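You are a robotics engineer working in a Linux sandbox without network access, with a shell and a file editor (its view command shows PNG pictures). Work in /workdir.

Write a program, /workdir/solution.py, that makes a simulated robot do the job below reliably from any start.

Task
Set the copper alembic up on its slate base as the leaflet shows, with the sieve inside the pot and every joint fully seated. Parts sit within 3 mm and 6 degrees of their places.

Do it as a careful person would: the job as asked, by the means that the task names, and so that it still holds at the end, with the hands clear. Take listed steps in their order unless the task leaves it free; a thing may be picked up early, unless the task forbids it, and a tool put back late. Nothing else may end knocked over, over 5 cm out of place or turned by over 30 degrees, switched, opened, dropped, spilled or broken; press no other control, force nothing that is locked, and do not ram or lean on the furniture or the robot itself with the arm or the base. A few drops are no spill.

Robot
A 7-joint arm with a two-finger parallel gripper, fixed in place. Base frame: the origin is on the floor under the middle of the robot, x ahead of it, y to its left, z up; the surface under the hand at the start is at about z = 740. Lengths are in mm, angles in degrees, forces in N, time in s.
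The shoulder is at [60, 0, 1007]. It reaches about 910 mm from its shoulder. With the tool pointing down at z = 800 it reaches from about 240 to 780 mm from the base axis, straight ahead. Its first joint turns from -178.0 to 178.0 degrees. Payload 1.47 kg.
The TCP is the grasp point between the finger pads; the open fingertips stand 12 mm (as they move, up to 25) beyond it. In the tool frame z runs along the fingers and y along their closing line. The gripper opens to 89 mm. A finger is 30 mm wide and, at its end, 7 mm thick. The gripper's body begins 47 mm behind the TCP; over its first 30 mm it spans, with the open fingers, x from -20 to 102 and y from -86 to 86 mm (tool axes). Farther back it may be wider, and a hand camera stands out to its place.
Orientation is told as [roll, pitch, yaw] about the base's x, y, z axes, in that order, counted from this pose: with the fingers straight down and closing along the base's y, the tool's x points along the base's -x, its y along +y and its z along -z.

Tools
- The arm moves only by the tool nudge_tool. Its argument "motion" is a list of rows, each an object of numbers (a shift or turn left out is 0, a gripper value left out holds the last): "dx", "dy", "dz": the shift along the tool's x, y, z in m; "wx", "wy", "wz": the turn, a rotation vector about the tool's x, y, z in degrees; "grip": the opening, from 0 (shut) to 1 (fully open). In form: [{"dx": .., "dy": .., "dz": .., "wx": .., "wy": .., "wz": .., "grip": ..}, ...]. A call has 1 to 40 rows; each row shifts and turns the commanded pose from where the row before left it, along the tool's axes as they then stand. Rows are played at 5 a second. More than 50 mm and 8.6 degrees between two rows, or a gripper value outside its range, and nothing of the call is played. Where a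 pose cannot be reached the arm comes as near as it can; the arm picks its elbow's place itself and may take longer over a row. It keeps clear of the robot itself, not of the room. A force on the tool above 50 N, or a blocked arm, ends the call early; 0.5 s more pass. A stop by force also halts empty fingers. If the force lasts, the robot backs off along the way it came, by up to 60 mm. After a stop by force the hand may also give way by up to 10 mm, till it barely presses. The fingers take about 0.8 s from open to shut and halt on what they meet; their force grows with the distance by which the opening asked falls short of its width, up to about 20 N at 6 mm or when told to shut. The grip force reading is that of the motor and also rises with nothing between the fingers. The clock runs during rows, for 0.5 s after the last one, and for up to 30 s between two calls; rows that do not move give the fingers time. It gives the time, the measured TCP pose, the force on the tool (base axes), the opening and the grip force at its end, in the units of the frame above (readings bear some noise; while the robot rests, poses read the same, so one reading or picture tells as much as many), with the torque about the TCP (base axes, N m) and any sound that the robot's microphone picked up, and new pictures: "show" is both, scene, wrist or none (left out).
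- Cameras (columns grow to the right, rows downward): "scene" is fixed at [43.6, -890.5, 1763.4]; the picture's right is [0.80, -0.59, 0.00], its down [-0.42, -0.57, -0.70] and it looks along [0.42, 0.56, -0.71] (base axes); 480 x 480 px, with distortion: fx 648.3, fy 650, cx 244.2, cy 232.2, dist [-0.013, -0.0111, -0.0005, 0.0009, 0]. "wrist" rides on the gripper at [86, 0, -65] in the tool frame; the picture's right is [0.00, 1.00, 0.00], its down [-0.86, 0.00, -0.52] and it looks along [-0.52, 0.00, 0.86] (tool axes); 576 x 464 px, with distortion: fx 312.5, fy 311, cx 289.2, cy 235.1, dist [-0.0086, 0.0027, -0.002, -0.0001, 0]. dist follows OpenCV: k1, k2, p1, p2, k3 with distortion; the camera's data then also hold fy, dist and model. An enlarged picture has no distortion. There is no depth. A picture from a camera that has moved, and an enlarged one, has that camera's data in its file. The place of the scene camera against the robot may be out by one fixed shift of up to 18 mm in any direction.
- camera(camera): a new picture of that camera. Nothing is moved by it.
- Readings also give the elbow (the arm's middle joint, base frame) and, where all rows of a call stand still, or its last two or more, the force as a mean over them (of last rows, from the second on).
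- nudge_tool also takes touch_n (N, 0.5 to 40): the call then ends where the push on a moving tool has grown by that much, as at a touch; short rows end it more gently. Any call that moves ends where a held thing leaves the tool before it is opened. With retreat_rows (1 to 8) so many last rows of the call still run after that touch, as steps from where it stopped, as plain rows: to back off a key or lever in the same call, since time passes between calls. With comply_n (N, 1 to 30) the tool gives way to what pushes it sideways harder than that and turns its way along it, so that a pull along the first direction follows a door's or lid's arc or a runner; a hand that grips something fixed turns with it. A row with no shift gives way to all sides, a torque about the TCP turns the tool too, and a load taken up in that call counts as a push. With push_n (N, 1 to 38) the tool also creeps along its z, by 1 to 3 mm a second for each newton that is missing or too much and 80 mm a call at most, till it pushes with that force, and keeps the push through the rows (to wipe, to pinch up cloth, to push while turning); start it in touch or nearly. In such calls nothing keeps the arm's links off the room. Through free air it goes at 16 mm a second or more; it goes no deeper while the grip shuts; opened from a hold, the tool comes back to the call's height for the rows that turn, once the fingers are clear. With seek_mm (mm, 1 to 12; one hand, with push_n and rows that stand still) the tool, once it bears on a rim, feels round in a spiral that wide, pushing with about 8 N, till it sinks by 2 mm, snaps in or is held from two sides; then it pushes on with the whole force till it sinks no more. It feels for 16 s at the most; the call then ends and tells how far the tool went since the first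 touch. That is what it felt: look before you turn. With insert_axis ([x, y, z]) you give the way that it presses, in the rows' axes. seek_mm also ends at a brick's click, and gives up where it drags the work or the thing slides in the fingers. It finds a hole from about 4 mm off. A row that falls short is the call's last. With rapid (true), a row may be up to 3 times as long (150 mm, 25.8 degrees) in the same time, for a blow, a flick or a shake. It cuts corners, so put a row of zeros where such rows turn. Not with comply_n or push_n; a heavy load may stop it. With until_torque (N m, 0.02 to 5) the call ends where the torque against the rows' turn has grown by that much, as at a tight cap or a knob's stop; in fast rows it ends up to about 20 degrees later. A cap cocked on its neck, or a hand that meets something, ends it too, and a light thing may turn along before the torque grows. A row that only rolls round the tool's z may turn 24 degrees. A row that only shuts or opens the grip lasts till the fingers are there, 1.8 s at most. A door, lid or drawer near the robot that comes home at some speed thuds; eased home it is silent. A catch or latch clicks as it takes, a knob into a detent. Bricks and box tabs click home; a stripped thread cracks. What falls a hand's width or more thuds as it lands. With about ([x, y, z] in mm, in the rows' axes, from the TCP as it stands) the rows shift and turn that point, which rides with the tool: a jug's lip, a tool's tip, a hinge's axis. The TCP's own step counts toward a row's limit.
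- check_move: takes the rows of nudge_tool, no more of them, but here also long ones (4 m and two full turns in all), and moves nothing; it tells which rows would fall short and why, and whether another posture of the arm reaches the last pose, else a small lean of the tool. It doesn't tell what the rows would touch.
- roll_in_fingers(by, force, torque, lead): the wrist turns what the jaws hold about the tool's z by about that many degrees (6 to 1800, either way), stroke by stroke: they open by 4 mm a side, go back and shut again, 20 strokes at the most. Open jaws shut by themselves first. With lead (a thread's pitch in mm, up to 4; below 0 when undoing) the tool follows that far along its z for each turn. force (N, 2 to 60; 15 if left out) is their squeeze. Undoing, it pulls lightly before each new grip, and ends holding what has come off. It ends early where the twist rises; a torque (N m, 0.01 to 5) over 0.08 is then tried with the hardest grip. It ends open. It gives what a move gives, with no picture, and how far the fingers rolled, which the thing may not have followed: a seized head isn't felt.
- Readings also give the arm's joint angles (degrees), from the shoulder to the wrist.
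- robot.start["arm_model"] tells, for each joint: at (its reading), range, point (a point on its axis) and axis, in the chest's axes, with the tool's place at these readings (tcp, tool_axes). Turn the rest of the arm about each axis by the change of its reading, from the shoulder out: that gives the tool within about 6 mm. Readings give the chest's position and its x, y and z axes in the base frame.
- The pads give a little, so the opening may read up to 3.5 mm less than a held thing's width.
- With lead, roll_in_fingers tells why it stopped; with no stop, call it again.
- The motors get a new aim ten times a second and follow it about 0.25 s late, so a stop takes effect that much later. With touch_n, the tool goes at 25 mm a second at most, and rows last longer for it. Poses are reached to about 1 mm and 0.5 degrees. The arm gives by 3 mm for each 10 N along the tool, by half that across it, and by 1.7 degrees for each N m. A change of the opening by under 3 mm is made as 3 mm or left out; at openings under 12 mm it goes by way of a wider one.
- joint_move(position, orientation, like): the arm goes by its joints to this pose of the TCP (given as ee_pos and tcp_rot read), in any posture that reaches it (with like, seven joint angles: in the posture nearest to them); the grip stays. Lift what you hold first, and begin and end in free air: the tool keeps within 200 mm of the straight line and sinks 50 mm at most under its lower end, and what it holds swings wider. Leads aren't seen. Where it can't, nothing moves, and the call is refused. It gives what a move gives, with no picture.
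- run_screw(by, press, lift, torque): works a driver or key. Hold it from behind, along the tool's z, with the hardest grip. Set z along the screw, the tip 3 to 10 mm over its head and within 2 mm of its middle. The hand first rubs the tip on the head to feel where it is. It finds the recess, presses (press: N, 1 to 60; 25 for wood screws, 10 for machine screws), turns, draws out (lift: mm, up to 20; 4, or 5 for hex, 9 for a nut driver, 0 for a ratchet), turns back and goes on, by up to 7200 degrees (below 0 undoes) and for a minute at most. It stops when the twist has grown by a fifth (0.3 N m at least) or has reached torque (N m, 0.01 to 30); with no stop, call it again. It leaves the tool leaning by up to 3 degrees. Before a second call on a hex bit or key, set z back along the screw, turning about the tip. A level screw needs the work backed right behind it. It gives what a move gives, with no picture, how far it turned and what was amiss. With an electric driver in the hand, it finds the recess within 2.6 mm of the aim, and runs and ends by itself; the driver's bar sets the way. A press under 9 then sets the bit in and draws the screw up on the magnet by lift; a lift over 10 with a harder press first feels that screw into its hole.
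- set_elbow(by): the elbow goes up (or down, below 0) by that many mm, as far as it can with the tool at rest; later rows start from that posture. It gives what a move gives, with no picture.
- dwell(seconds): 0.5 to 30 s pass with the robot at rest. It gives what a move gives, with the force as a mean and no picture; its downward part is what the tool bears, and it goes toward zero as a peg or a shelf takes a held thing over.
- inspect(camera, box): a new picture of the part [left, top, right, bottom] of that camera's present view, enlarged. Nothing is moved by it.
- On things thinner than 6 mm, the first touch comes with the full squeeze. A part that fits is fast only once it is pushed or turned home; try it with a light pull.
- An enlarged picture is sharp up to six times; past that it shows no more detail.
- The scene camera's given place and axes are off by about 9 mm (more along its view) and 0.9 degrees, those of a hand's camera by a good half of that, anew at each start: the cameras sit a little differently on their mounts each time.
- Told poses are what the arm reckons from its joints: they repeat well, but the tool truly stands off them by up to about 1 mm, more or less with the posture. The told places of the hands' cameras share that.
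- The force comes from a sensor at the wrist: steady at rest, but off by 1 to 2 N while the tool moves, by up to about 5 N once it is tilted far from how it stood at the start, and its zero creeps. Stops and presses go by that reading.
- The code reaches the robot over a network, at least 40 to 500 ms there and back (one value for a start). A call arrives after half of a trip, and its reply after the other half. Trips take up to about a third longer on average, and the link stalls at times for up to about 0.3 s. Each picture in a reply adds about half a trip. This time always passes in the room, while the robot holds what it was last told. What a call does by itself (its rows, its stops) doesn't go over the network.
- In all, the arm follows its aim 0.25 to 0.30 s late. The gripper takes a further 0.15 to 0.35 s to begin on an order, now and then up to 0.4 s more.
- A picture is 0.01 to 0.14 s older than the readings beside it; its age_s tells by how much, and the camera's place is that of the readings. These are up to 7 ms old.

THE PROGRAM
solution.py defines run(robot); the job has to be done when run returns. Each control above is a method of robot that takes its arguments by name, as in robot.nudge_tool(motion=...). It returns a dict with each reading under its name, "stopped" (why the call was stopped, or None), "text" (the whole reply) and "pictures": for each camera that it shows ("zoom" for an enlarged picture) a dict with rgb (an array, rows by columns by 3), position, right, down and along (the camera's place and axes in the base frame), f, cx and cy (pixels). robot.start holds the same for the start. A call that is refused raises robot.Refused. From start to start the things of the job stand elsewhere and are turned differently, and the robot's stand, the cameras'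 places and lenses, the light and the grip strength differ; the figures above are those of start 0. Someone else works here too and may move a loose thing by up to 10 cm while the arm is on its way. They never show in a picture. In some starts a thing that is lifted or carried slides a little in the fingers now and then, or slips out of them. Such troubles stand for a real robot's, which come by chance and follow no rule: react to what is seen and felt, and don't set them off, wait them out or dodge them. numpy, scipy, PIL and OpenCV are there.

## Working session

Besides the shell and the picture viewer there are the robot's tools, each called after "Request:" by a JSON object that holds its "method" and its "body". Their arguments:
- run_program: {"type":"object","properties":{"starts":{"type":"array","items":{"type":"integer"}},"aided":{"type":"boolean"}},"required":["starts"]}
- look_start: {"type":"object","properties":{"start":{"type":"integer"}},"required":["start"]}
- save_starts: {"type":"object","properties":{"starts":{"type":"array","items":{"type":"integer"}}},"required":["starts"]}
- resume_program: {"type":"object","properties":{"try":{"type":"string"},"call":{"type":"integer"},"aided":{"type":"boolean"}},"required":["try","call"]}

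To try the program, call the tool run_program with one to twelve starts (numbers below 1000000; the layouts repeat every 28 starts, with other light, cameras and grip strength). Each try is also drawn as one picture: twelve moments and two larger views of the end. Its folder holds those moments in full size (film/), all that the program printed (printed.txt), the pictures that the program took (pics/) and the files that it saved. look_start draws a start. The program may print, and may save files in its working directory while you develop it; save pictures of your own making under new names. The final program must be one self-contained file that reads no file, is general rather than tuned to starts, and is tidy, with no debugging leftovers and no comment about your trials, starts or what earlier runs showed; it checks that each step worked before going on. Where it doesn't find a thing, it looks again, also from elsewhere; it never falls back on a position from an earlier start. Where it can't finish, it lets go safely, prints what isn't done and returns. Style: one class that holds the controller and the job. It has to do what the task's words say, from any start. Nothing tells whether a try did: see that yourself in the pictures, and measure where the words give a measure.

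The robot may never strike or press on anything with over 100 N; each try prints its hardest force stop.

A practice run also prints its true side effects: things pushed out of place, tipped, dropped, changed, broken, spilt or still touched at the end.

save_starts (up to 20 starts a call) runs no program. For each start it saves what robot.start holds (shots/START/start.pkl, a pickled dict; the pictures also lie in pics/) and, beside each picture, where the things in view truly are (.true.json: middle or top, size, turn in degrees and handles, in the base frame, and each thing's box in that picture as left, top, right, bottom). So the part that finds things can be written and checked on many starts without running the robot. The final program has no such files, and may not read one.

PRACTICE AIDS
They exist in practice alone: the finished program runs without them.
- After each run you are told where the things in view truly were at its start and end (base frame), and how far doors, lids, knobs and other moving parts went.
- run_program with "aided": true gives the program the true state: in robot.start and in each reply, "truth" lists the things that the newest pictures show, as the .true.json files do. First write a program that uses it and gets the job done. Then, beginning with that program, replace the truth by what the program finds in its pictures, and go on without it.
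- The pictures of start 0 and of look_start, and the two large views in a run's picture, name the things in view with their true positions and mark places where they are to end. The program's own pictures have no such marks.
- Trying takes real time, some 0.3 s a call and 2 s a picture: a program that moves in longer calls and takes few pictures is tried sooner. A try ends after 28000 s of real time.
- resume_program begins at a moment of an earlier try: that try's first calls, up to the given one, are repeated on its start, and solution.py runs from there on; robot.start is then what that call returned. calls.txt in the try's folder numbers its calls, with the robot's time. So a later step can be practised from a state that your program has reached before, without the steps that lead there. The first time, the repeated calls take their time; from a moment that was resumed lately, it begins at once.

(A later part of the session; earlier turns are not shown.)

```bash
cd /workdir && sed -n 800,1180p core.py
```

```text
            shift = behind * back + aside * np.cross(UP, back) + above * UP
            pose = frame(spot + shift - camera) @ tool
            shown = self.edges_in(name, self.places[name], self.view_from(pose, self.lens))[0]
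            sights.append(((norm(shown - spot, axis=1) < 45).sum(), 0.2 * np.hypot(behind, aside) + 0.1 * above, pose))
        most = max(count for count, _, _ in sights) + 1
        return self.go_to_best([(cost - 60 * count / most, pose) for count, cost, pose in sights if count > 0.4 * most])

    def edges_in(self, name, pose, view):
        """The edges of a thing that show in a view: places, pixels, normals and the image's pull on them."""
        camera = view.told @ self.skew
        points, tangents = outline(MODELS[name], mapped(inv(pose), camera[:3, 3]))
        points, tangents = mapped(pose, points), tangents @ pose[:3, :3].T
        keep = read_at(view.clear, pixels(view, mapped(inv(camera), points))) > 0
        for other, place in [*self.places.items(), *([view.load] if view.load else [])]:
            if other != name and other in PARTS and norm(place[:3, 3] - pose[:3, 3]) < 200:
                keep[keep] = ~hidden(PARTS[other], mapped(inv(place), points[keep]), mapped(inv(place), camera[:3, 3]))
        points, tangents = points[keep], tangents[keep]
        local = mapped(inv(camera), points)
        where = pixels(view, local)
        along = unit(pixels(view, mapped(inv(camera), points + 0.1 * tangents)) - where)
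        normals = np.c_[along[:, 1], -along[:, 0]]
        slope = np.c_[normals, -(normals * local[:, :2]).sum(1) / local[:, 2]] * view.focal / local[:, 2:]
        return points, where, normals, slope @ camera[:3, :3].T

    def fit(self, name, pose, views, slack, about=None, reach=4.0, mount_slack=(0,) * 6):
        """Moves a pose till the thing's edges lie on the pictures' edges; gives it and how well they do.

        slack tells how far the pose may be out, as shifts and turns in the frame `about`; mount_slack
        tells the same of the camera's mount, which is then corrected too.
        """
        about = frame(pose[:3, 3]) if about is None else about
        spread = np.r_[slack, mount_slack].astype(float)
        free, total = spread > 0, np.zeros(12)
        offsets = np.linspace(-2, 2, 41)
        for level in (1, 0.5, 0.25, 0.12, 0, 0):
            rows, strength = [], []
            for view in views:
                points, where, normals, slope = self.edges_in(name, pose, view)
                if len(points) < 10:
                    continue
                width = max(level * reach * norm(slope, axis=1).mean(), 2.0)
                blocks = []
                for sign, hinge in ((1, about), (-1, view.told @ self.skew)):
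                    pull = sign * slope @ hinge[:3, :3] / width
                    blocks += [pull, np.radians(np.cross(mapped(inv(hinge), points), pull))]
                rows.append(np.hstack(blocks)[:, free])
                fine = int(width / 8) + 1
                power = colour_steps(view, where, normals, np.linspace(-2, 2, 40 * fine + 1) * width, normals) ** 2
                strength.append(ndimage.maximum_filter1d(power / (power + 0.15 ** 2), fine, axis=1)[:, ::fine])
            if not rows:
                return pose, 0.0
            rows, strength = np.vstack(rows), np.vstack(strength)
            prior, drift = np.diag(spread[free] ** -2.0), total[free]
            scatter = np.linalg.cholesky(inv(rows.T @ rows / len(rows) * 2 * free.sum() + prior))
            guesses = self.random.normal(size=(1500 if level else 1, free.sum())) @ scatter.T
            guesses[0] = 0
            some = np.arange(0, len(rows), len(rows) // 1200 + 1)
            cells = np.clip(guesses @ rows[some].T * 10 + 20.5, 0, 40).astype(int)
            merit = ndimage.gaussian_filter1d(strength, 1.0, axis=1)[some, cells].mean(1)
            change = guesses[np.argmax(merit - 0.004 * (((guesses + drift) / spread[free]) ** 2).sum(1))]
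            for _ in range(12):
                share = strength ** 2 * np.exp(-0.5 * ((offsets - (rows @ change)[:, None]) / (0.25 if level else 0.5)) ** 2)
                mass = share.sum(1) + 1e-9
                weighted = rows.T * (mass / (mass + 1.0)) * 0.5
                change = np.linalg.solve(weighted @ rows + prior, weighted @ (share @ offsets / mass) - prior @ drift)
            step = np.zeros(12)
            step[free] = change
            total += step
            move = about @ frame(step[:3], step[3:6]) @ inv(about)
            pose, about, self.skew = move @ pose, move @ about, self.skew @ frame(step[6:9], step[9:])
        return pose, self.support(name, pose, views)

    def support(self, name, pose, views):
        """The share of a thing's edges that the views bear out; it is low if they do so in one direction only."""
        matches, slopes = [np.zeros(10)], [circle(0.6, 0)]
        for view in views:
            _, where, normals, slope = self.edges_in(name, pose, view)
            if len(where):
                matches.append(edge_match(view, where, normals, max(0.55, 0.3 * norm(slope, axis=1).mean())))
                slopes.append(unit(slope))
        matches, weights = np.concatenate(matches), (np.vstack(slopes) @ circle(1, 0, 24).T) ** 2
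        return min(matches.mean(), 1.5 * (matches @ weights / weights.sum(0)).min())

    # ------------------------------------------------------------ finding

    def floor(self, points):
        """The height of the table under the points, or of what stands flat on it there."""
        heights = np.full(points.shape[:-1], self.table)
        for name, height in (("slate", 14), ("rest", 30)):
            if name in self.places:
                local = mapped(inv(self.places[name]), points)
                heights[box_distance(local[..., :2], MODELS[name].bounds[:4]) < 0] += height
        return heights

    def ground(self, origin, area):
        """A grid of points on the floor of the area (x0, x1, y0, y1)."""
        grid = np.meshgrid(np.arange(*area[:2], CELL), np.arange(*area[2:], CELL), 0)
        points = mapped(origin, np.concatenate(grid, -1))
        points[..., 2] = self.floor(points)
        return points

    def colour_layers(self, views, ground):
        """Gives layer(level): for each material, how well (0 to 255) the views agree on it so many cells up."""
        maps = [colour_maps(view, self.table_colour) for view in views]

        @functools.cache
        def layer(level):
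            sums = collections.defaultdict(lambda: np.zeros(ground.shape[:2], np.float32))
            for view, shown in zip(views, maps):
                where = pixels(view, mapped(inv(view.told @ self.skew), ground + UP * CELL * level))
                where = cv2.convertMaps(np.float32(where), None, cv2.CV_16SC2)
                for material, image in shown.items():
                    sums[material] += cv2.remap(image, *where, cv2.INTER_LINEAR)
            return {material: np.uint8(255 * total / (sums["anything"] + 128)) for material, total in sums.items()}
        return layer

    def resting(self, name, layer, ground, origin):
        """The poses on the ground at which a thing's colours show, each with its score."""
        model, peaks = MODELS[name], []
        for pose in (spin(yaw) @ pose for pose in attitudes(name) for yaw in headings(name, pose)):
            score, colours = 1.0, model.colours if lean(pose) < 20 else getattr(model, "fallen", model.colours)
            for material, points in colours:
                cells = np.round(mapped(pose, points) / CELL).astype(int)
                shifted = [np.roll(layer(z)[material], (-y, -x), (0, 1)) for x, y, z in cells]
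                score *= np.mean(shifted, axis=0, dtype=np.float32) / 255
            score = cv2.GaussianBlur(score ** (1 / len(colours)), (0, 0), 0.6)
            for y, x in np.argwhere((score > 0.3) & (score == cv2.dilate(score, np.ones((9, 9))))):
                peaks.append((score[y, x] * likelihood(name, pose), ground[y, x], pose))
        peaks.sort(key=lambda peak: -peak[0])
        return [(score, frame(spot - origin[:3, 3]) @ origin @ pose) for score, spot, pose in peaks[:3000]]

    def tumbled(self, name, layer, ground, origin):
        """The poses of any attitude at which a part's colours show: random ones, bettered step by step."""
        model = PARTS[name]
        corner = frame((ground[0, 0] - origin[:3, 3]) * (1, 1, 0)) @ origin
        floor = ground[..., 2] - corner[2, 3]
        space = ground[:, :, None] + UP * CELL * np.arange(40)[:, None]
        volumes = [np.stack([layer(level)[material] for level in range(40)], -1) for material, _ in model.colours]
        filled = np.argwhere(volumes[0] > 150)
        known = cKDTree(self.obstacles(but=["slate", "rest"])).query(space[tuple(filled.T)])[0] < 14
        volumes[0][tuple(filled[known].T)] = 0
        seeds = mapped(inv(corner), space[tuple(filled[~known].T)])
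        if not len(seeds):
            return []

        def scores(turns, places):
            total = 0
            for volume, (_, points) in zip(volumes, model.colours):
                spots = (points - model.middle) @ turns.as_matrix().transpose(0, 2, 1) + places[:, None]
                x, y = (np.clip(np.round(spots[..., k] / CELL), 0, floor.shape[1 - k] - 1).astype(int) for k in (0, 1))
                level = np.round((spots[..., 2] - floor[y, x]) / CELL).astype(int)
                total += (volume[y, x, level % 40] * (level % 40 == level)).sum(1)
            return total / 255 / sum(len(points) for _, points in model.colours)

        turns = Rotation.random(60000, self.random)
        places = self.random.choice(seeds, 60000) - turns.apply(
            self.random.choice(model.colours[0][1], 60000) - model.middle)
        keep = np.argsort(-scores(turns, places))[:500]
        for stride in np.geomspace(10, 1, 16):
            parents = np.repeat(keep, 30)
            steps = self.random.normal(0, stride, (len(parents), 6)) * self.random.random((len(parents), 1))
            steps[::30] = 0
            turns = turns[parents] * Rotation.from_rotvec(steps[:, 3:] * (4, 1.5, 1.5), degrees=True)
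            places = places[parents] + steps[:, :3]
            merit = scores(turns, places)
            keep = merit.reshape(-1, 30).argmax(1) + np.arange(0, len(parents), 30)
        return [(merit[k], corner @ frame(places[k], turns[k].as_rotvec(degrees=True)) @ frame(-model.middle))
                for k in keep[np.argsort(-merit[keep])] if merit[k] > 0.4]

    def candidates(self, name, layer, ground, origin):
        """The poses at which a thing may be, each with a score; those to be tried first come first."""
        found = (self.tumbled if name == "neck" else self.resting)(name, layer, ground, origin)
        if name in IN_REST and "rest" in self.places and not (name == "neck" and name in self.last_seen):
            found.insert(0, (0.6, self.places["rest"] @ IN_REST[name]))
        if name in self.last_seen and set(bearers(name)) <= {"slate", *self.done}:
            found.insert(0, (0.6, self.home(name).poses[0]))
        return found

    def near_seat(self, name, pose):
        return name in PARTS and norm(mapped(self.places["slate"], PARTS[name].seat) - pose[:3, 3]) < 15

    def taken(self, name, pose):
        """Whether something known stands where this pose puts the thing."""
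        if name == "rest" or self.near_seat(name, pose):
            return False
        model = MODELS[name]
        for other, place in self.places.items():
            middle, known = mapped(inv(place) @ pose, model.middle), MODELS[other]
            if other == "leaflet":
                if box_distance(middle, known.bounds) < 0:
                    return True
            elif other not in ("slate", "rest"):
                near = 0.4 * (np.ptp(model.skin, axis=0).min() + np.ptp(known.skin, axis=0).min())
                if norm(middle - known.middle) < near or norm(known.skin - middle, axis=1).min() < 6:
                    return True
        return False

    def showing(self, name, pose, views):
        """The views that have a good part of a thing in sight."""
        points = mapped(pose, MODELS[name].skin)
        return [view for view in views if read_at(view.clear, pixels(
            view, mapped(inv(view.told @ self.skew), points))).mean() > (0.15 if name == "leaflet" else 0.6)]

    def verify(self, name, pose, views):
        """Fits a rough pose to the views; gives the fitted pose and its support."""
        roll = 60 if name == "coil" else 4 * (name in ANGULAR)
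        slack = (4, 4, 4, 6, 6, roll) if 0.1 < lean(pose) < 179.9 else (4, 4, 8 * (name == "slate"), 0, 0, roll)
        views, about = self.showing(name, pose, views), pose @ frame(MODELS[name].middle)
        starts = [pose @ spin(turn) for turn in ((0, 90, 180, 270) if name == "coil" else (0,))]
        return max((self.fit(name, start, views, slack, about, 7) for start in starts), key=lambda found: found[1])

    def examine(self, name, pose, views):
        """Fits a pose to enlarged views, letting the part be tilted or propped up if that fits clearly better."""
        pose, support = self.verify(name, pose, views)
        for slack in (4, 10):
            roll = slack * (name in ("coil", "neck"))
            other, gain = self.fit(name, pose, views, (3, 3, slack / 2, slack, slack, roll),
                                   pose @ frame(MODELS[name].middle), slack)
            if gain > support + 0.08:
                pose, support = other, gain
        return pose, support

    def try_out(self, name, queue, trials, views):
        """Fits the next candidates of a queue for as long as one of them might beat the thing's best trial."""
        own = [trial for trial in trials if trial.name == name]
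        while (queue and sum(trial.queue is queue for trial in own) < 8
               and all(trial.merit < 0.62 * queue[0][0] for trial in own)):
            colour, rough = queue.pop(0)
            if not any(alike(name, rough, trial.rough) for trial in own) and not self.taken(name, rough):
                pose, support = self.verify(name, rough, views)
                doubtful = name in self.last_seen or colour * support < 0.24 and name not in LARGE
                own.append(Record(name=name, queue=queue, rough=rough, pose=pose, colour=colour,
                                  merit=colour * support, doubtful=doubtful))
                trials.append(own[-1])

    def settle_doubt(self, best, trials, candidates):
        """Takes a close look at the spot of a trial and judges everything that might lie there by it."""
        spot = middle_of(best.name, best.pose)
        near = [trial for trial in trials if norm(middle_of(trial.name, trial.pose) - spot) < 30]
        for colour, rough in candidates:
            if len(near) < 12 and norm(middle_of(best.name, rough) - spot) < 20 and not any(
                    trial.name == best.name and alike(best.name, rough, trial.rough) for trial in near):
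                near.append(Record(name=best.name, queue=None, rough=rough, pose=rough, colour=colour))
                trials.append(near[-1])
        views = self.look_from_sides(skin_of(best.name, best.pose))
        for trial in near:
            trial.pose, support = self.examine(trial.name, trial.pose, views)
            trial.merit, trial.doubtful = trial.colour ** 0.5 * support * (support > SEEN), False

    def search(self, names, views, origin, area=WORK_AREA):
        """Looks for the things in the views and notes where they are, the surest first."""
        ground = self.ground(origin, area)
        layer = self.colour_layers(views, ground)
        candidates = {name: self.candidates(name, layer, ground, origin) for name in names}
        waiting = {name: [[(colour, pose) for colour, pose in found if (lean(pose) < 20) == upright]
                          for upright in (True, False)] for name, found in candidates.items()}
        trials = []
        while waiting:
            trials = [trial for trial in trials if trial.name in waiting and not self.taken(trial.name, trial.pose)]
            for name, queues in waiting.items():
                for queue in queues:
                    self.try_out(name, queue, trials, views)
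            best = max(trials, key=lambda trial: trial.merit, default=None)
            if best is None or best.merit < 0.1:
                return
            if best.doubtful:
                self.settle_doubt(best, trials, candidates[best.name])
            else:
                self.places[best.name] = best.pose
                self.found(best, trials)
                del waiting[best.name]

    def found(self, best, trials):
        pass

    def find_clutter(self, views):
        """Notes whatever else stands up from the table."""
        ground = self.ground(self.places["slate"], (WORK_AREA[0], 340, -170, 300))
        layer = self.colour_layers(views, ground)
        known = np.vstack([mapped(pose, MODELS[name].skin) for name, pose in self.places.items()])
        unknown = cKDTree(known[:, :2]).query(ground[..., :2])[0] > 16
        cloud = [np.zeros((1, 3))]
        for level in range(7, 40, 4):
            filled = np.uint8((layer(level)["table"] < 25) & (layer(level)["other"] > 165) & unknown)
            unknown = cv2.dilate(cv2.erode(filled, np.ones((3, 3))), np.ones((5, 5))) > 0
            cloud.append(ground[::2, ::2][unknown[::2, ::2]] + UP * CELL * (level + 2))
        self.clutter = np.vstack(cloud)

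    def find_slate(self):
        """Turns the elbow up and looks over the table from high above until the slate shows."""
        goal = frame((400, 100, self.tool[2, 3] + 80)) @ spin(195) @ TOOL_DOWN
        self.swing(goal, self.postures([goal])[0][0])
        for azimuth in (15, -25, 55, -5, 35, -50, 80):
            spot = mapped(spin(azimuth), (560, 0, self.table))
            views = self.look_down(spot, 450)
            if views:
                self.table_colour = commonest_colour(views)
                self.search(["slate"], views, frame(spot), (-330, 330, -420, 420))
                if "slate" in self.places and self.calibrate():
                    return True
                self.places.pop("slate", None)
        return False

    def calibrate(self):
        """Measures the slate and the camera's mount together, from pictures taken all round."""
        slate, self.skew = self.places["slate"], np.eye(4)
        away = bearing(slate[:3, 3])
        views = []
        for yaw, pitch, roll, distance in ((180, 26, 0, 300), (180, 0, 0, 230), (240, 10, 25, 260), (290, 0, 0, 240),
                                           (180, 50, 0, 260), (120, 10, -25, 260), (70, 0, 0, 240)):
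            turns = [(abs(more), spin(away + yaw + more) @ tilt(pitch, roll)) for more in (0, -20, 20, -40, 40)]
            if self.go_to_best([(cost, self.aimed(slate[:3, 3] + 14 * UP, distance, turn)) for cost, turn in turns]):
                views.append(self.snap(mapped(slate, MODELS["slate"].skin), 25))
        views += self.look_over([(-190, 0), (190, 0)], 370)
        sightings = [(view, *self.fit("slate", slate, [view], (12, 12, 10, 0, 0, 2), reach=20)) for view in views]
        good = [(view, pose) for view, pose, support in sightings if support > SEEN]
        if len(good) < 4:
            return False
        terms = np.vstack([np.c_[np.eye(3), -view.told[:3, :3]] for view, _ in good])
        answer = np.linalg.lstsq(terms, np.ravel([pose[:3, 3] for _, pose in good]), rcond=None)[0]
        slate, self.skew = good[0][1], frame(answer[3:])
        slate[:3, 3] = answer[:3]
        level = abs(slate[2, 3] - TABLE_HEIGHT) < 5
        if level:
            slate[2, 3] = TABLE_HEIGHT
        for reach in (6, 3, 1.5):
            slate, support = self.fit("slate", slate, views, (3, 3, 0 if level else 3, 0, 0, 1), reach=reach,
                                      mount_slack=(3, 3, 3, 0.7, 0.7, 0.7))
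        self.places["slate"], self.table = slate, slate[2, 3]
        return support > SEEN

    def look_over(self, spots, distance):
        """Whole pictures from above these spots of the slate's frame, each survey shifting them a little."""
        shift = np.array([[0, 0], [-60, 25], [45, -30]])[self.surveys % 3]
        spots = mapped(self.places["slate"], np.c_[spots + shift, np.zeros(len(spots))])
        return [view for spot in spots for view in self.look_down(spot, distance)]

    def missing(self, models):
        return [name for name in models if name not in self.places and name != self.held]

    def survey(self):
        """Looks over the whole work area, first from high up, and finds whatever is missing."""
        views = self.look_over([(-400, 0), (-170, 70), (60, 70), (280, 0)], 430)
        self.table_colour = commonest_colour(views)
        self.search(self.missing(["rest", "leaflet"]), views, self.places["slate"])
        views += self.look_over([(x, -110) for x in (310, 130, -50, -230, -410)], 310)
        if "leaflet" in self.places:
            views += self.look_over([(x, 110) for x in (-410, -230, -50, 130, 310)], 310)
        self.review(views)
        self.search(self.missing(MODELS), views, self.places["slate"])
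        self.find_clutter(views)
        self.surveys += 1

    def review(self, views):
        """Forgets the loose parts that the views don't show where they were, and names them."""
        gone = []
        for name in [name for name in PARTS if name in self.places and name not in self.done]:
            shown = self.showing(name, self.places[name], views)
            if shown and self.fit(name, self.places[name], shown, (2, 2, 0, 0, 0, 0))[1] < 0.22:
                self.forget(name)
                gone.append(name)
        return gone

    def sharpen(self, name, spot=None, slack=3.0):
        """Measures where a thing stands from a picture enlarged round it, or round a spot of it."""
        pose, model = self.places[name], MODELS[name]
        points = mapped(pose, model.skin)
        if name in FIXTURES:
            points = points[norm(points - spot, axis=1) < 45]
        view = self.snap(points, 6 + slack)
        turn = slack if name == "neck" or 20 < lean(pose) < 160 else 0
        about = frame(mapped(pose, model.middle))
        seen, support = self.fit(name, pose, [view], (slack, slack, 0, 0, 0, turn), about, 1.5 * slack)
        if support < (0.22 if norm((seen - pose)[:3, 3]) < 2.5 else SEEN):
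            return False
        self.places[name] = seen
        return True

    def is_home(self, name):
        """Whether two close looks show a part upright on its seat."""
        seat = self.places[name]
```

```bash
cd /workdir && sed -n 1180,1600p core.py; cat dev_tail.py; cat mk.sh
```

```text
        seat = self.places[name]
        pose, support = self.examine(name, seat, self.look_from_sides(skin_of(name, seat)))
        return support > 0.25 and norm(middle_of(name, pose) - middle_of(name, seat)) < 4 and lean(pose) < 6

    def check_towers(self):
        """Sees that each tower's top is in place; where it isn't, counts it as undone and looks at the next."""
        for side in (HEAT, COOL):
            for name in [name for name in reversed(self.done) if PARTS[name].seat[0] in (side, 0)]:
                if self.is_home(name):
                    break
                self.done.remove(name)
                self.forget(name)

    def forget(self, name):
        self.last_seen[name] = middle_of(name, self.places.pop(name))

    def look_again(self):
        """Looks for the parts that aren't where they were: round about, then everywhere."""
        for name in self.missing(self.last_seen):
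            if name not in self.places:
                x, y, _ = mapped(inv(self.places["slate"]), self.last_seen[name])
                views = self.look_over(np.array([(70, -50), (70, 40), (-70, 40), (-70, -50)]) + (x, y), 310)
                self.review(views)
                self.search(self.missing(PARTS), views, self.places["slate"], (x - 240, x + 240, y - 240, y + 240))
        if self.missing(PARTS):
            self.survey()

    # ------------------------------------------------------------ planning

    def home(self, name):
        """The poses in which a part is home: on its bearers as seen, with the joints' play used to stay plumb."""
        part = PARTS[name]
        pose = self.places["slate"] @ frame(part.seat)
        mouths = [mapped(self.places[below], mouth(below, name)) for below in part.on if below in self.done]
        if len(mouths) == 2:
            pose[:3, :3] = spin(bearing(mouths[1] - mouths[0]))[:3, :3]
        if mouths:
            offset = np.mean(mouths, axis=0)[:2] - pose[:2, 3]
            pose[:2, 3] += offset - unit(offset) * min(0.6 * norm(offset), PLAY)
        poses = [pose] if name == "neck" else [pose @ spin(yaw) for yaw in range(0, 360, 15)]
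        return Record(poses=poses, on=part.on, below=bearers(name), depth=part.depth, joint=part.joint,
                      grips=part.grips[:1])

    def clear_spot(self, name):
        """A spot on the table with room round it, within easy reach."""
        spots = mapped(self.places["slate"], lattice((-360, 240, -120, -20, 0, 0), 20))
        room = cKDTree(self.obstacles(but=[name])[:, :2]).query(spots[:, :2])[0]
        return spots[np.argmax(np.minimum(room, 130) - 0.2 * np.abs(norm(spots[:, :2], axis=1) - 500))]

    def berths(self, name):
        """The ways in which a part can wait where it is easy to take, the best first."""
        part = PARTS[name]
        rolls, compass = [spin(yaw) for yaw in range(0, 360, 15)], [spin(yaw) for yaw in range(0, 360, 90)]
        if name in ("neck", "thermometer") and "rest" in self.places:
            seat = self.places["rest"] @ IN_REST[name]
            if name == "neck":
                yield Record(poses=[seat], on=[], below=[], depth=20, joint=30, grips=part.grips)
            else:
                yield Record(poses=[seat @ roll for roll in rolls], on=["rest"], below=["rest"], depth=20, joint=10,
                             grips=part.grips)
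        if name == "neck":  # flat with the side up that faces the robot, or leaning so that it sinks down that way
            ways = [[set_on_table(name, turn @ tilt(slope) @ roll @ tilt(0, -90)) for turn in compass for roll in rolls]
                    for slope in (0, 45, 60, 75)]
        else:
            poses = [pose for pose in attitudes(name) if lean(pose) < 140]
            poses[1:1] = [set_on_table(name, tilt(slant)) for slant in getattr(part, "tipped", ())]
            ways = [[turn @ pose @ roll for turn in compass[:1 if lean(pose) < 1 or name == "coil" else 4]
                     for roll in rolls] for pose in poses]
        spot = frame(self.clear_spot(name)) @ spin(bearing(-self.places["slate"][:3, 1]))
        for poses in ways:
            yield Record(poses=[spot @ pose for pose in poses], on=[], below=[], depth=10, joint=10, grips=part.grips)

    def holds(self, name, grips, pitch):
        """The grips with this pitch that suit the way in which a part stands or lies."""
        pose = self.places[name]
        yaws = np.arange(0, 360, 15)
        if name == "neck" and lean(pose) < 10:
            return [hold(*grips, yaw, pitch) for yaw in (0, 180)]
        if name == "neck":
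            holds = [Record(tool=tool, width=grips[1]) for tool in (tube_holds(pitch) if abs(pitch) < 50 else [])]
        elif lean(pose) > 160:
            return [foot_hold(PARTS[name], yaw, pitch) for yaw in yaws]
        else:
            if lean(pose) > 20:
                yaws = bearing(pose[2, :3]) + np.array([0, -18, 18, 180, 162, 198])
            holds = [hold(*grips, yaw, pitch) for yaw in yaws]
        for grip in holds:
            shallower = np.clip(0.5 - self.finger_room(pose @ grip.tool, grip.width), 0, min(8, grip.width / 2))
            grip.tool = inv(pose) @ raised(pose @ grip.tool, shallower)
        return holds

    def finger_room(self, tool, width):
        """How much lower the fingertips may go before they are too near the floor."""
        tips = mapped(tool, fingertips(width))
        return (tips[:, 2] - self.floor(tips)).min() - min(4, width / 5)

    def plan_taking(self, name, grips, target):
        """Poses above, at and after the best of the grips, or None."""
        pose, rise, beneath = self.places[name], LIFT, []
        if self.near_seat(name, pose):
            rise, beneath = LIFT + PARTS[name].depth, bearers(name)
        options = []
        for grip in grips:
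            grasp = pose @ grip.tool
            if lean(grasp) > 118 and self.finger_room(grasp, grip.width) > 0:
                back = 55 + max(skin_of(name, pose)[:, 2].max() - grasp[2, 3], 0)
                poses = [grasp @ frame((0, 0, -back)), grasp, raised(grasp, rise)]
                cost = 0.3 * (180 - lean(grasp)) + 30 * abs(grasp[2, 1])
                if len(target.poses) == 1:
                    poses.append(target.poses[0] @ grip.tool)
                    cost += 25 * (grip.tool[0, 0] > 0) + 0.2 * abs(grip.tool[0, 3]) + 20 * (1 - abs(grip.tool[1, 1]))
                options.append((cost, poses, grip))
        if not options:
            return None
        spot = np.mean([poses[1][:3, 3] for _, poses, _ in options], axis=0)
        return self.choose(options, grips[0].width + GAPE, self.obstacles([name], beneath, spot))

    def plan_setting(self, name, target, in_hand, width):
        """Poses above, at and after the target, or None."""
        goals = [seat @ inv(in_hand) for seat in target.poses]
        upmost = max(map(lean, goals))
        options = [(0.3 * (upmost - lean(goal)), [raised(goal, target.depth + HOVER), goal, raised(goal, 60)], index)
                   for index, goal in enumerate(goals) if self.finger_room(goal, width) > 0]
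        spot = np.mean(goals, axis=0)[:3, 3]
        return self.choose(options, width + GAPE, self.obstacles([name], target.below, spot))

    def plan(self, name, target):
        """The way to take a part that also lets it be set on the target, or None."""
        slant = lean(self.places[name]) * (name != "neck")
        slant = 180 - slant if slant > 160 else slant
        best = None
        for pitch in sorted(PITCHES, key=lambda pitch: abs(abs(pitch) - slant)):
            for grips in target.grips[:None if min(slant, abs(pitch)) > 55 else 1]:
                extra = 10 * (pitch > 70) + 25 * (abs(pitch) > 110)
                if best and best.cost < extra + 0.3 * abs(abs(pitch) - slant):
                    continue
                taking = self.plan_taking(name, self.holds(name, grips, pitch), target)
                setting = taking and self.plan_setting(name, target, inv(taking.tag.tool), taking.tag.width)
                if setting:
                    taking.cost += extra + setting.cost
                    best = taking if best is None or taking.cost < best.cost else best
        return best

    def hemmed_in(self):
        """The loose parts that will be hard to take when their turn comes, the towers being in the way."""
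        now, names = dict(self.places), []
        for name in itertools.chain(*STEPS):
            if name in self.places and name not in self.done and name != "neck":
                plan = self.plan(name, self.home(name))
                if plan is None or plan.room < TIGHT:
                    names.append((name, plan.room if plan else 0))
            self.places[name] = self.home(name).poses[0]
        self.places = now
        return names

    # ------------------------------------------------------------ handling

    def take(self, name, plan):
        """Grips a part and lifts it. False if it isn't in the hand afterwards."""
        grip = plan.tag
        self.grip(grip.width + GAPE)
        top = middle_of(name, self.places[name]) * (1, 1, 0) + UP * skin_of(name, self.places[name])[:, 2].max()
        if not self.look_closely(name, top, plan.poses[1]) or not self.sharpen(name):
            return False
        grasp = self.places[name] @ grip.tool
        above = grasp @ inv(plan.poses[1]) @ plan.poses[0]
        if not self.travel(above, plan.angles[0]) or not self.is_at(name, self.places[name]):
            return False
        if self.slide(grasp, pace=3, touch_n=5):
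            self.settle(grasp)
            if self.is_at(name, self.places[name]):
                self.grip(0)
                if abs(self.opening - grip.width + 1) < 4:
                    return self.lift(name, grip, (plan.poses[2] - plan.poses[1])[2, 3])
                self.grip(grip.width + GAPE)
        self.slide(above, pace=8)
        return False

    def is_at(self, name, pose):
        """Whether a picture shows the part at this pose."""
        middle = mapped(pose, PARTS[name].middle)
        view = self.snap(mapped(pose, PARTS[name].skin))
        seen, support = self.fit(name, pose, [view], (2, 2, 1, 1, 1, 1), frame(middle))
        return support > 0.25 and norm(mapped(seen, PARTS[name].middle) - middle) < 4

    def lift(self, name, grip, rise):
        """Notes how the part sits between the pads, which have centred and squared it, and lifts it."""
        pose = inv(self.tool) @ self.places.pop(name)
        pose = frame(turn=np.degrees(np.cross((pose @ grip.tool)[:3, 1], (0, 1, 0)))) @ pose
        pose[1, 3] -= (pose @ grip.tool)[1, 3]
        self.held, self.held_width, self.in_hand, self.seen_in_hand = name, grip.width, pose, pose
        view = self.snap(skin_of(name, self.tool @ pose))
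        self.seen_in_hand = self.fit_in_hand(view, (1, 0.5, 1, 0.4, 1, 0.4))[0]
        self.slide(raised(self.aim, rise), pace=6)
        return self.held is not None

    def fit_in_hand(self, view, slack):
        """How the part is seen to sit in the hand; slack is told about the pads, with z as near down as may be."""
        down = np.degrees(np.arctan2(-self.tool[2, 0], -self.tool[2, 2]))
        pads = self.tool @ frame((0, 0, fingertip(self.held_width) - 8), (0, down, 0))
        pose, support = self.fit(self.held, self.tool @ self.seen_in_hand, [view], slack, pads, 2.5 * max(slack[:3]))
        return inv(self.tool) @ pose, support

    def follow_slide(self):
        """Takes into account how far the part has slid in the fingers, if it clearly has."""
        seen = self.seen_in_hand
        view = self.snap(skin_of(self.held, self.tool @ seen), 12)
        best = self.support(self.held, self.tool @ seen, [view])
        slides = [((0, 0, down, 0, 0, 0), 0.05) for down in (1.5, 4, 9)]
        slides += [((far, 0, far, 0, 1.5 * far, 0), 0.12) for far in (2, 8)]
        slides += [((4, 0.5, 4, 8, 8, 8), 0.12)] * (self.held == "neck")
        for slack, gain in slides:
            pose, support = self.fit_in_hand(view, slack)
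            if support > best + gain:
                seen, best = pose, support
        self.in_hand, self.seen_in_hand = seen @ inv(self.seen_in_hand) @ self.in_hand, seen

    def lower(self, goal):
        """Lowers the tool by touch till it sinks no more; gives how far above the goal that is."""
        force = 5
        while force < 12 and self.held:
            height = self.tool[2, 3]
            untouched = self.slide(raised(self.aim, goal[2, 3] - 6 - self.aim[2, 3]), pace=1.2, touch_n=force)
            if untouched or self.tool[2, 3] < goal[2, 3] + 1:
                break
            force += 4 * (height - self.tool[2, 3] < 0.7)
        return self.tool[2, 3] - goal[2, 3]

    def sight_bearers(self, name, target, tool):
        """Measures what a part is to be set on, part in hand. False if that isn't where it was."""
        for below in target.on:
            spot = mapped(self.places[below], mouth(below, name))
            if self.look_closely(below, spot, tool) and self.held and not self.sharpen(below, spot, 2):
                return False
        return self.held is not None

    def insert(self, seat, target, angles):
        """Lowers the part in the hand onto the seat. True if it is felt to be home, else it is drawn out again."""
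        if not self.travel(raised(seat @ inv(self.in_hand), target.depth + HOVER), angles) or not self.held:
            return False
        self.follow_slide()
        goal = seat @ inv(self.in_hand)
        if self.slide(raised(goal, target.depth + 5), pace=3, touch_n=5):
            self.settle(raised(goal, target.depth + 5))
            if -5 < self.lower(goal) < target.joint / 2 and self.held:
                return True
        self.slide(raised(self.aim, goal[2, 3] + target.depth + HOVER + 5 - self.aim[2, 3]), pace=4)
        return False

    def put(self, name, where):
        """Sets the part in the hand on its seat and lets go once it is felt to be home."""
        for offset in ((0, 0), (0, 0), (1.7, 0), (-1.7, 0), (0, 1.7), (0, -1.7)):
            if not self.held:
                break
            self.follow_slide()
            target = where()
            plan = self.plan_setting(name, target, self.in_hand, self.held_width)
            if plan is None or not (any(offset) or self.sight_bearers(name, target, plan.poses[1])):
                break
            seat = frame((*offset, 0)) @ where().poses[plan.tag]
            if self.insert(seat, target, plan.angles[0]):
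                return self.let_go(name, seat)
        return False

    def let_go(self, name, seat):
        """Opens the fingers, draws the hand off and sees that the part stays on its seat."""
        self.places[name], self.held = seat, None
        self.grip(self.held_width + GAPE)
        self.slide(raised(self.aim, 60), pace=8)
        self.grip(FULL_OPENING)
        if self.sharpen(name, slack=2) and norm((self.places[name] - seat)[:3, 3]) < 3:
            return True
        self.places[name] = seat
        return lean(seat) < 20 and self.is_home(name)

    def set_down(self):
        """Gets rid of the part in the hand: on a berth, or else by touch on a clear spot of the table."""
        name = self.held
        for target in self.berths(name):
            self.put(name, lambda: target)
        if self.held:
            spot = frame(self.clear_spot(name) + 120 * UP)
            relative = frame(-middle_of(name, self.tool @ self.in_hand)) @ self.tool
            self.go_to_best([(0.1 * abs(yaw), spot @ spin(yaw) @ relative) for yaw in range(-180, 180, 30)])
            self.slide(raised(self.aim, self.table - self.aim[2, 3]), pace=4, touch_n=4)
            self.last_seen[name], self.held = self.tool[:3, 3], None
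            self.grip(self.held_width + GAPE)

    def set_aside(self, name, room=0):
        """Moves a part to where it is easy to take, if there is more room for that than given."""
        for target in self.berths(name):
            plan = self.plan(name, target)
            if plan and plan.room > room + 3:
                moved = self.take(name, plan) and self.put(name, lambda: target)
                if not moved:
                    self.recover(name)
                return True
        return False

    def make_room(self, name):
        """Moves a loose part that stands close to this one out of the way."""
        def distance(other):
            return norm(middle_of(other, self.places[other]) - middle_of(name, self.places[name]))

        others = [other for other in self.places if other in PARTS and other not in (name, "neck", *self.done)]
        return any(self.set_aside(other) for other in sorted(others, key=distance) if distance(other) < 130)

    def recover(self, name):
        """After a mishap with a part: frees the hand and finds out anew how things stand."""
        if self.held:
            self.set_down()
        self.slide(raised(self.aim, np.clip(self.table + 330 - self.aim[2, 3], 0, 80)), pace=6, touch_n=8)
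        self.grip(FULL_OPENING)
        if name in self.places:
            self.forget(name)
        self.check_towers()
        self.look_again()

    # ------------------------------------------------------------ the steps

    def due(self):
        """The parts that the first unfinished step of the leaflet still lacks."""
        lacking = [[name for name in step if name not in self.done] for step in STEPS]
        return next(filter(None, lacking), [])

    def way_of(self, name):
        """A spot on a loose part's way to the slate."""
        return 0.7 * middle_of(name, self.places[name]) + 0.3 * self.places["slate"][:3, 3]

    def install(self, name, elsewhere):
        """Does the next thing that brings a part nearer to being home; if told so, it first moves it elsewhere."""
        if name not in self.places or self.review(self.look_down(self.way_of(name), 430)):
            self.look_again()
        if name not in self.places:
            return
        plan = self.plan(name, self.home(name))
        room = plan.room if plan and not elsewhere else 0
        if room < TIGHT and self.set_aside(name, room):
            return
        if plan is None:
            if not self.make_room(name):
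                self.recover(name)
        elif self.take(name, plan) and self.put(name, lambda: self.home(name)):
            self.done.append(name)
        else:
            self.recover(name)

    def difficulty(self, name):
        plan = name in self.places and self.plan(name, self.home(name))
        return plan.cost if plan else np.inf

    def prepare(self):
        """Finds everything, and moves what would be hemmed in later. False if there is no slate."""
        if not self.find_slate():
            return False
        self.survey()
        for name, room in self.hemmed_in():
            if name in self.places:
                self.set_aside(name, room)
        return True

    def assemble(self):
        tries = collections.Counter()
        while names := [name for name in self.due() if tries[name] < TRIES]:
            name = min(names, key=self.difficulty)
            self.unrest = 8.0 * max(tries[name] - 1, 0)
            tries[name] += 1
            self.install(name, elsewhere=tries[name] == TRIES // 2)
            if not self.due():
                self.check_towers()

    def build(self):
        try:
            if self.prepare():
                self.assemble()
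        except self.robot.Refused as refusal:
            print(f"The robot refused a move: {refusal}")
            if self.held:
                self.set_down()
            self.slide(raised(self.tool, 80), pace=6, touch_n=8)
        missing = [name for name in PARTS if name not in self.done]
        print("Not set up: " + ", ".join(missing) if missing else "The alembic is set up.")


def run(robot):
    AlembicBuilder(robot).build()

# ======================= development wrapper
import pickle, traceback, time, re, base64, zlib
NAMES={'spirit burner':'burner','glass receiver':'receiver','black stove':'stove','brass stand':'stand','copper pot':'pot','plant sieve':'sieve','copper column':'column','onion dome':'dome','cooling bucket':'bucket','cooling coil':'coil','swan neck':'neck','dial thermometer':'thermometer','slate alembic base':'slate','alembic leaflet':'leaflet','coffee bean jar':'jar'}
DBG=open('dbg.txt','w')
def say(*a): print(*a,file=DBG,flush=True)
def r1(v): return np.round(np.array(v,float),1).tolist()
class Spy:
    def __init__(s,robot): s.r=robot; s.start=robot.start; s.Refused=robot.Refused; s.truth={}; s.n=0; s.t=0; s.fresh={}; s.mine=None; s.eat(robot.start)
    def eat(s,r):
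        s.t=r.get('time',s.t); s.q=r.get('joint angles',getattr(s,'q',None))
        if r.get('truth'):
            s.fresh={NAMES.get(t['name'],t['name']):t for t in r['truth']}
            for n,t in s.fresh.items():
                if n in MODELS and n in s.truth and n!=s.mine and norm(np.subtract(t['centre'],s.truth[n]['centre']))>3: say('   NOTE moved',n,'call',s.n,s.truth[n]['centre'],'->',t['centre'],'tilt',t.get('tilt'))
            s.truth.update(s.fresh)
    def __getattr__(s,k):
        def f(**kw):
            try: r=getattr(s.r,k)(**kw)
            except s.Refused as x: say('   NOTE refused',k,s.n,str(x)[:300],'now',r1(s.q),'like',r1(kw.get('like',0))); raise
            s.n+=1; s.eat(r)
            if k=='joint_move': say('   joint_move',s.n,'like',r1(kw['like']),'got',r['joint angles'])
            if k=='nudge_tool' and re.search('short|near as|reach|could not',r['text']): say('   short',s.n,r['text'][:260].replace('\n',' / '),r['joint angles'])
            if r.get('stopped') and 'as much as was asked' not in r['stopped']: say('   STOP',s.n,k,r['stopped'],'F',r.get('force'),'w',r.get('grip_width'))
            if 'sound' in r.get('text','').lower() : say('   SOUND',s.n,[l for l in r['text'].split('\n') if 'sound' in l.lower()])
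            return r
        return f
class Dev(AlembicBuilder):
    def __init__(s,robot):
        s.log=[]; s.stack=[]; spy=Spy(robot)
        if STATE:
            S=pickle.loads(zlib.decompress(base64.b64decode(STATE)))
            S=min(S,key=lambda S:abs(S['time']-robot.start['time'])); spy.start=S['start']; spy.n=S['call']
        super().__init__(spy)
        if STATE:
            s.note(robot.start); s.aim=s.tool
            for k in ('skew','places','done','table','table_colour','clutter'): setattr(s,k,S[k])
            s.surveys=1; s.prepare=lambda: True
    def tr(s,n,pose):
        t=s.robot.fresh.get(n)
        if not t or n not in PARTS: return ''
        return f"err {r1(mapped(pose,(0,0,PARTS[n].height/2))-t['centre'])} tilt {lean(pose):.1f}/{t['tilt']}"
    def snap(s,*a,**k):
        v=super().snap(*a,**k); v.index=len(s.log)
        s.log.append(dict(tool=s.tool,opening=s.opening,held=s.held,in_hand=s.in_hand,places=dict(s.places),skew=s.skew,stack=list(s.stack),truth=s.robot.fresh,call=s.robot.n,done=list(s.done),told=v.told,focal=v.focal,centre=v.centre))
        return v
    def fit(s,name,pose,views,*a,**k):
        p,u=super().fit(name,pose,views,*a,**k)
        if s.stack and s.stack[-1][0] in ('sharpen','is_at') or s.stack and s.stack[-1][0]=='review' and u<0.25:
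            m=MODELS[name].middle
            d=mapped(p,m)-mapped(pose,m)
            say('  '*len(s.stack),'fit',name,[v.index for v in views],f'u{u:.2f} d',r1(d@s.tool[:3,:3] if s.held==name else d),r1(turn_of(p@inv(pose))),s.tr(name,p))
        return p,u
    def examine(s,name,pose,views):
        p,u=super().examine(name,pose,views); m=MODELS[name].middle
        if s.stack[-1][0]=='is_home': say('  '*len(s.stack),'home',name,[v.index for v in views],f'u{u:.2f} d',r1(mapped(p,m)-mapped(pose,m)),s.tr(name,p))
        return p,u
def found(s,b,trials):
    t=s.robot.truth.get(b.name); o=[x.merit for x in trials if x.name==b.name and not alike(b.name,x.pose,b.pose)]
    e=norm((mapped(b.pose,(0,0,MODELS[b.name].height/2))-t['centre'])[:2]) if t and b.name in PARTS or t and b.name=='jar' else 0
    say('  '*len(s.stack),'found',b.name,f'm{b.merit:.2f} x{max(o,default=0):.2f} e{e:.0f} lean{lean(b.pose):.0f}/{t and t.get("tilt")}','NOTE wrong' if e>5 else '')
Dev.found=found
def traced(name):
    base=getattr(AlembicBuilder,name)
    def f(s,*a,**k):
        tag=a[0] if a and isinstance(a[0],str) else ''
        quiet=name in QUIET
        if not quiet: say('  '*len(s.stack)+f'> {name} {tag} call {s.robot.n} t {s.robot.t:.0f}')
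        s.stack.append((name,tag)); old=s.in_hand
        if name=='lift': s.robot.mine=tag
        if name in('take','recover'): s.robot.mine=s.held
        try: r=base(s,*a,**k)
        finally: s.stack.pop()
        if name=='plan': x=r and f'w{r.tag.width} lean{180-lean(r.poses[1]):.0f} set{180-lean(r.tag.tool):.0f} r{r.room:.0f} c{r.cost:.0f} q{np.round(r.angles[1]).tolist()}'
        elif name=='slide':
            if 'touch_n' in k and not r: say('  '*len(s.stack)+f'  touch: {r} off goal {r1((s.tool-a[0])[:3,3])} F {r1(s.force)} call {s.robot.n}')
            return r
        elif name=='lower':
            say('  '*len(s.stack)+f'  gap {r:.1f} drift {r1((s.tool-a[0])[:2,3])} call {s.robot.n}'); return r
        elif name=='review':
            if r: say('  '*len(s.stack)+f'  NOTE review gone {r} view {len(s.log)-1}')
            return r
        elif name=='settle_doubt':
            b=a[0]; say('  '*len(s.stack)+f'  doubt {b.name} -> m{b.merit:.2f} c{b.colour:.2f} lean{lean(b.pose):.0f} '+s.tr(b.name,b.pose)); return r
        elif name=='lift':
            t=s.log[-1]['truth'].get(tag); s.t0=t and mapped(inv(s.log[-1]['tool']),t['centre'])
            say('  '*len(s.stack)+f'  grip bias {r1((s.seen_in_hand-s.in_hand)[:3,3])} {r1(turn_of(s.seen_in_hand@inv(s.in_hand)))} w{s.opening} {r}'); return r
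        elif name=='follow_slide':
            t=s.robot.fresh.get(s.held); c=(0,0,PARTS[s.held].height/2)
            say('  '*len(s.stack)+f'  slid {r1(mapped(s.in_hand,c)-mapped(old,c))} {r1(turn_of(s.in_hand@inv(old)))} view {len(s.log)-1} true {r1(mapped(inv(s.tool),t["centre"])-s.t0) if t and s.t0 is not None else [0]} '+s.tr(s.held,s.tool@s.in_hand)); return r
        elif name=='recover': return r
        else: x=r if isinstance(r,(bool,np.bool_,list,type(None),str)) else ''
        if name=='plan' and s.stack[-1:] and s.stack[-1][0] not in('install','set_aside'): return r
        if not quiet or not r or name=='plan': say('  '*len(s.stack)+f'< {name} {tag} {x} w{s.opening}')
        if name=='calibrate': say('   skew',r1(s.skew[:3,3]),np.round(turn_of(s.skew),2),'slate',r1(s.places['slate'][:3,3]),bearing(s.places['slate'][:3,0]).round(2))
        return r
    setattr(Dev,name,f)
QUIET=('is_home','insert','sight_bearers','sharpen','lift','is_at','review','look_closely','lower','let_go','follow_slide','travel','plan','slide','swing','difficulty')
for n in ('find_slate','calibrate','survey','look_again','hemmed_in','take','put','set_aside','install','recover','set_down','make_room','check_towers','settle_doubt')+QUIET:
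    if hasattr(AlembicBuilder,n): traced(n)
DROPS={1:{'neck':0,'thermometer':0,'sieve':50},2:{'burner':50,'receiver':50,'dome':45,'neck':0},3:{'neck':0,'thermometer':0},4:{n:0 for n in PARTS}}.get(CHEAT,{})
plain_lift=Dev.lift
def lift(d,name,grip,rise):
    ok=plain_lift(d,name,grip,rise)
    if ok and name in DROPS and lean(d.tool)>150:
        tip=DROPS.pop(name); rng=np.random.default_rng(int(abs(d.tool[0,3])*100))
        if CHEAT==4 and rng.random()>(0.6 if name=='neck' else 0.33): return ok
        side=rng.uniform(5,60); to=unit((d.places['slate'][:3,3]-d.tool[:3,3])*(1,1,0))
        if name=='neck': side=rng.uniform(5,45); to=unit(to+rng.normal(0,0.3,3)*(1,1,0))
        goal=frame(to*side*(not tip)+UP*rng.uniform(10,90 if CHEAT==4 else 50))@d.aim
        if tip:
            opts=[(0,goal@tilt(s*tip)) for s in (1,-1)]
            d.go_to_best(opts)
        else: d.slide(goal)
        if d.held:
            d.robot.nudge_tool(motion=[{'grip':min((d.held_width+8)/FULL_OPENING,1)}]); d.grip(0)
            d.held=None; d.last_seen[name]=d.tool[:3,3]; say('DROP',name,'side',round(side),'z',round(d.tool[2,3]),'view',len(d.log))
        return False
    return ok
Dev.lift=lift
def run(robot):
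    d=Dev(robot); t=time.process_time()
    try:
        d.build()
    except Exception: say(traceback.format_exc()); print('CRASH',traceback.format_exc()[-300:])
    say('end calls',d.robot.n,'t',d.robot.t,'cpu',time.process_time()-t)
    pickle.dump(dict(log=d.log,start=dict(d.robot.start),table_colour=d.table_colour,clutter=d.clutter,skew=d.skew,places=d.places),open('log.pkl','wb'))
#!/bin/bash
# usage: mk.sh DROPMODE [statefile]
( cat core.py; echo; echo "CHEAT=${1:-0}; STATE='$( [ -n "$2" ] && cat $2 )'"; cat dev_tail.py ) > solution.py; python3 -m py_compile solution.py
```

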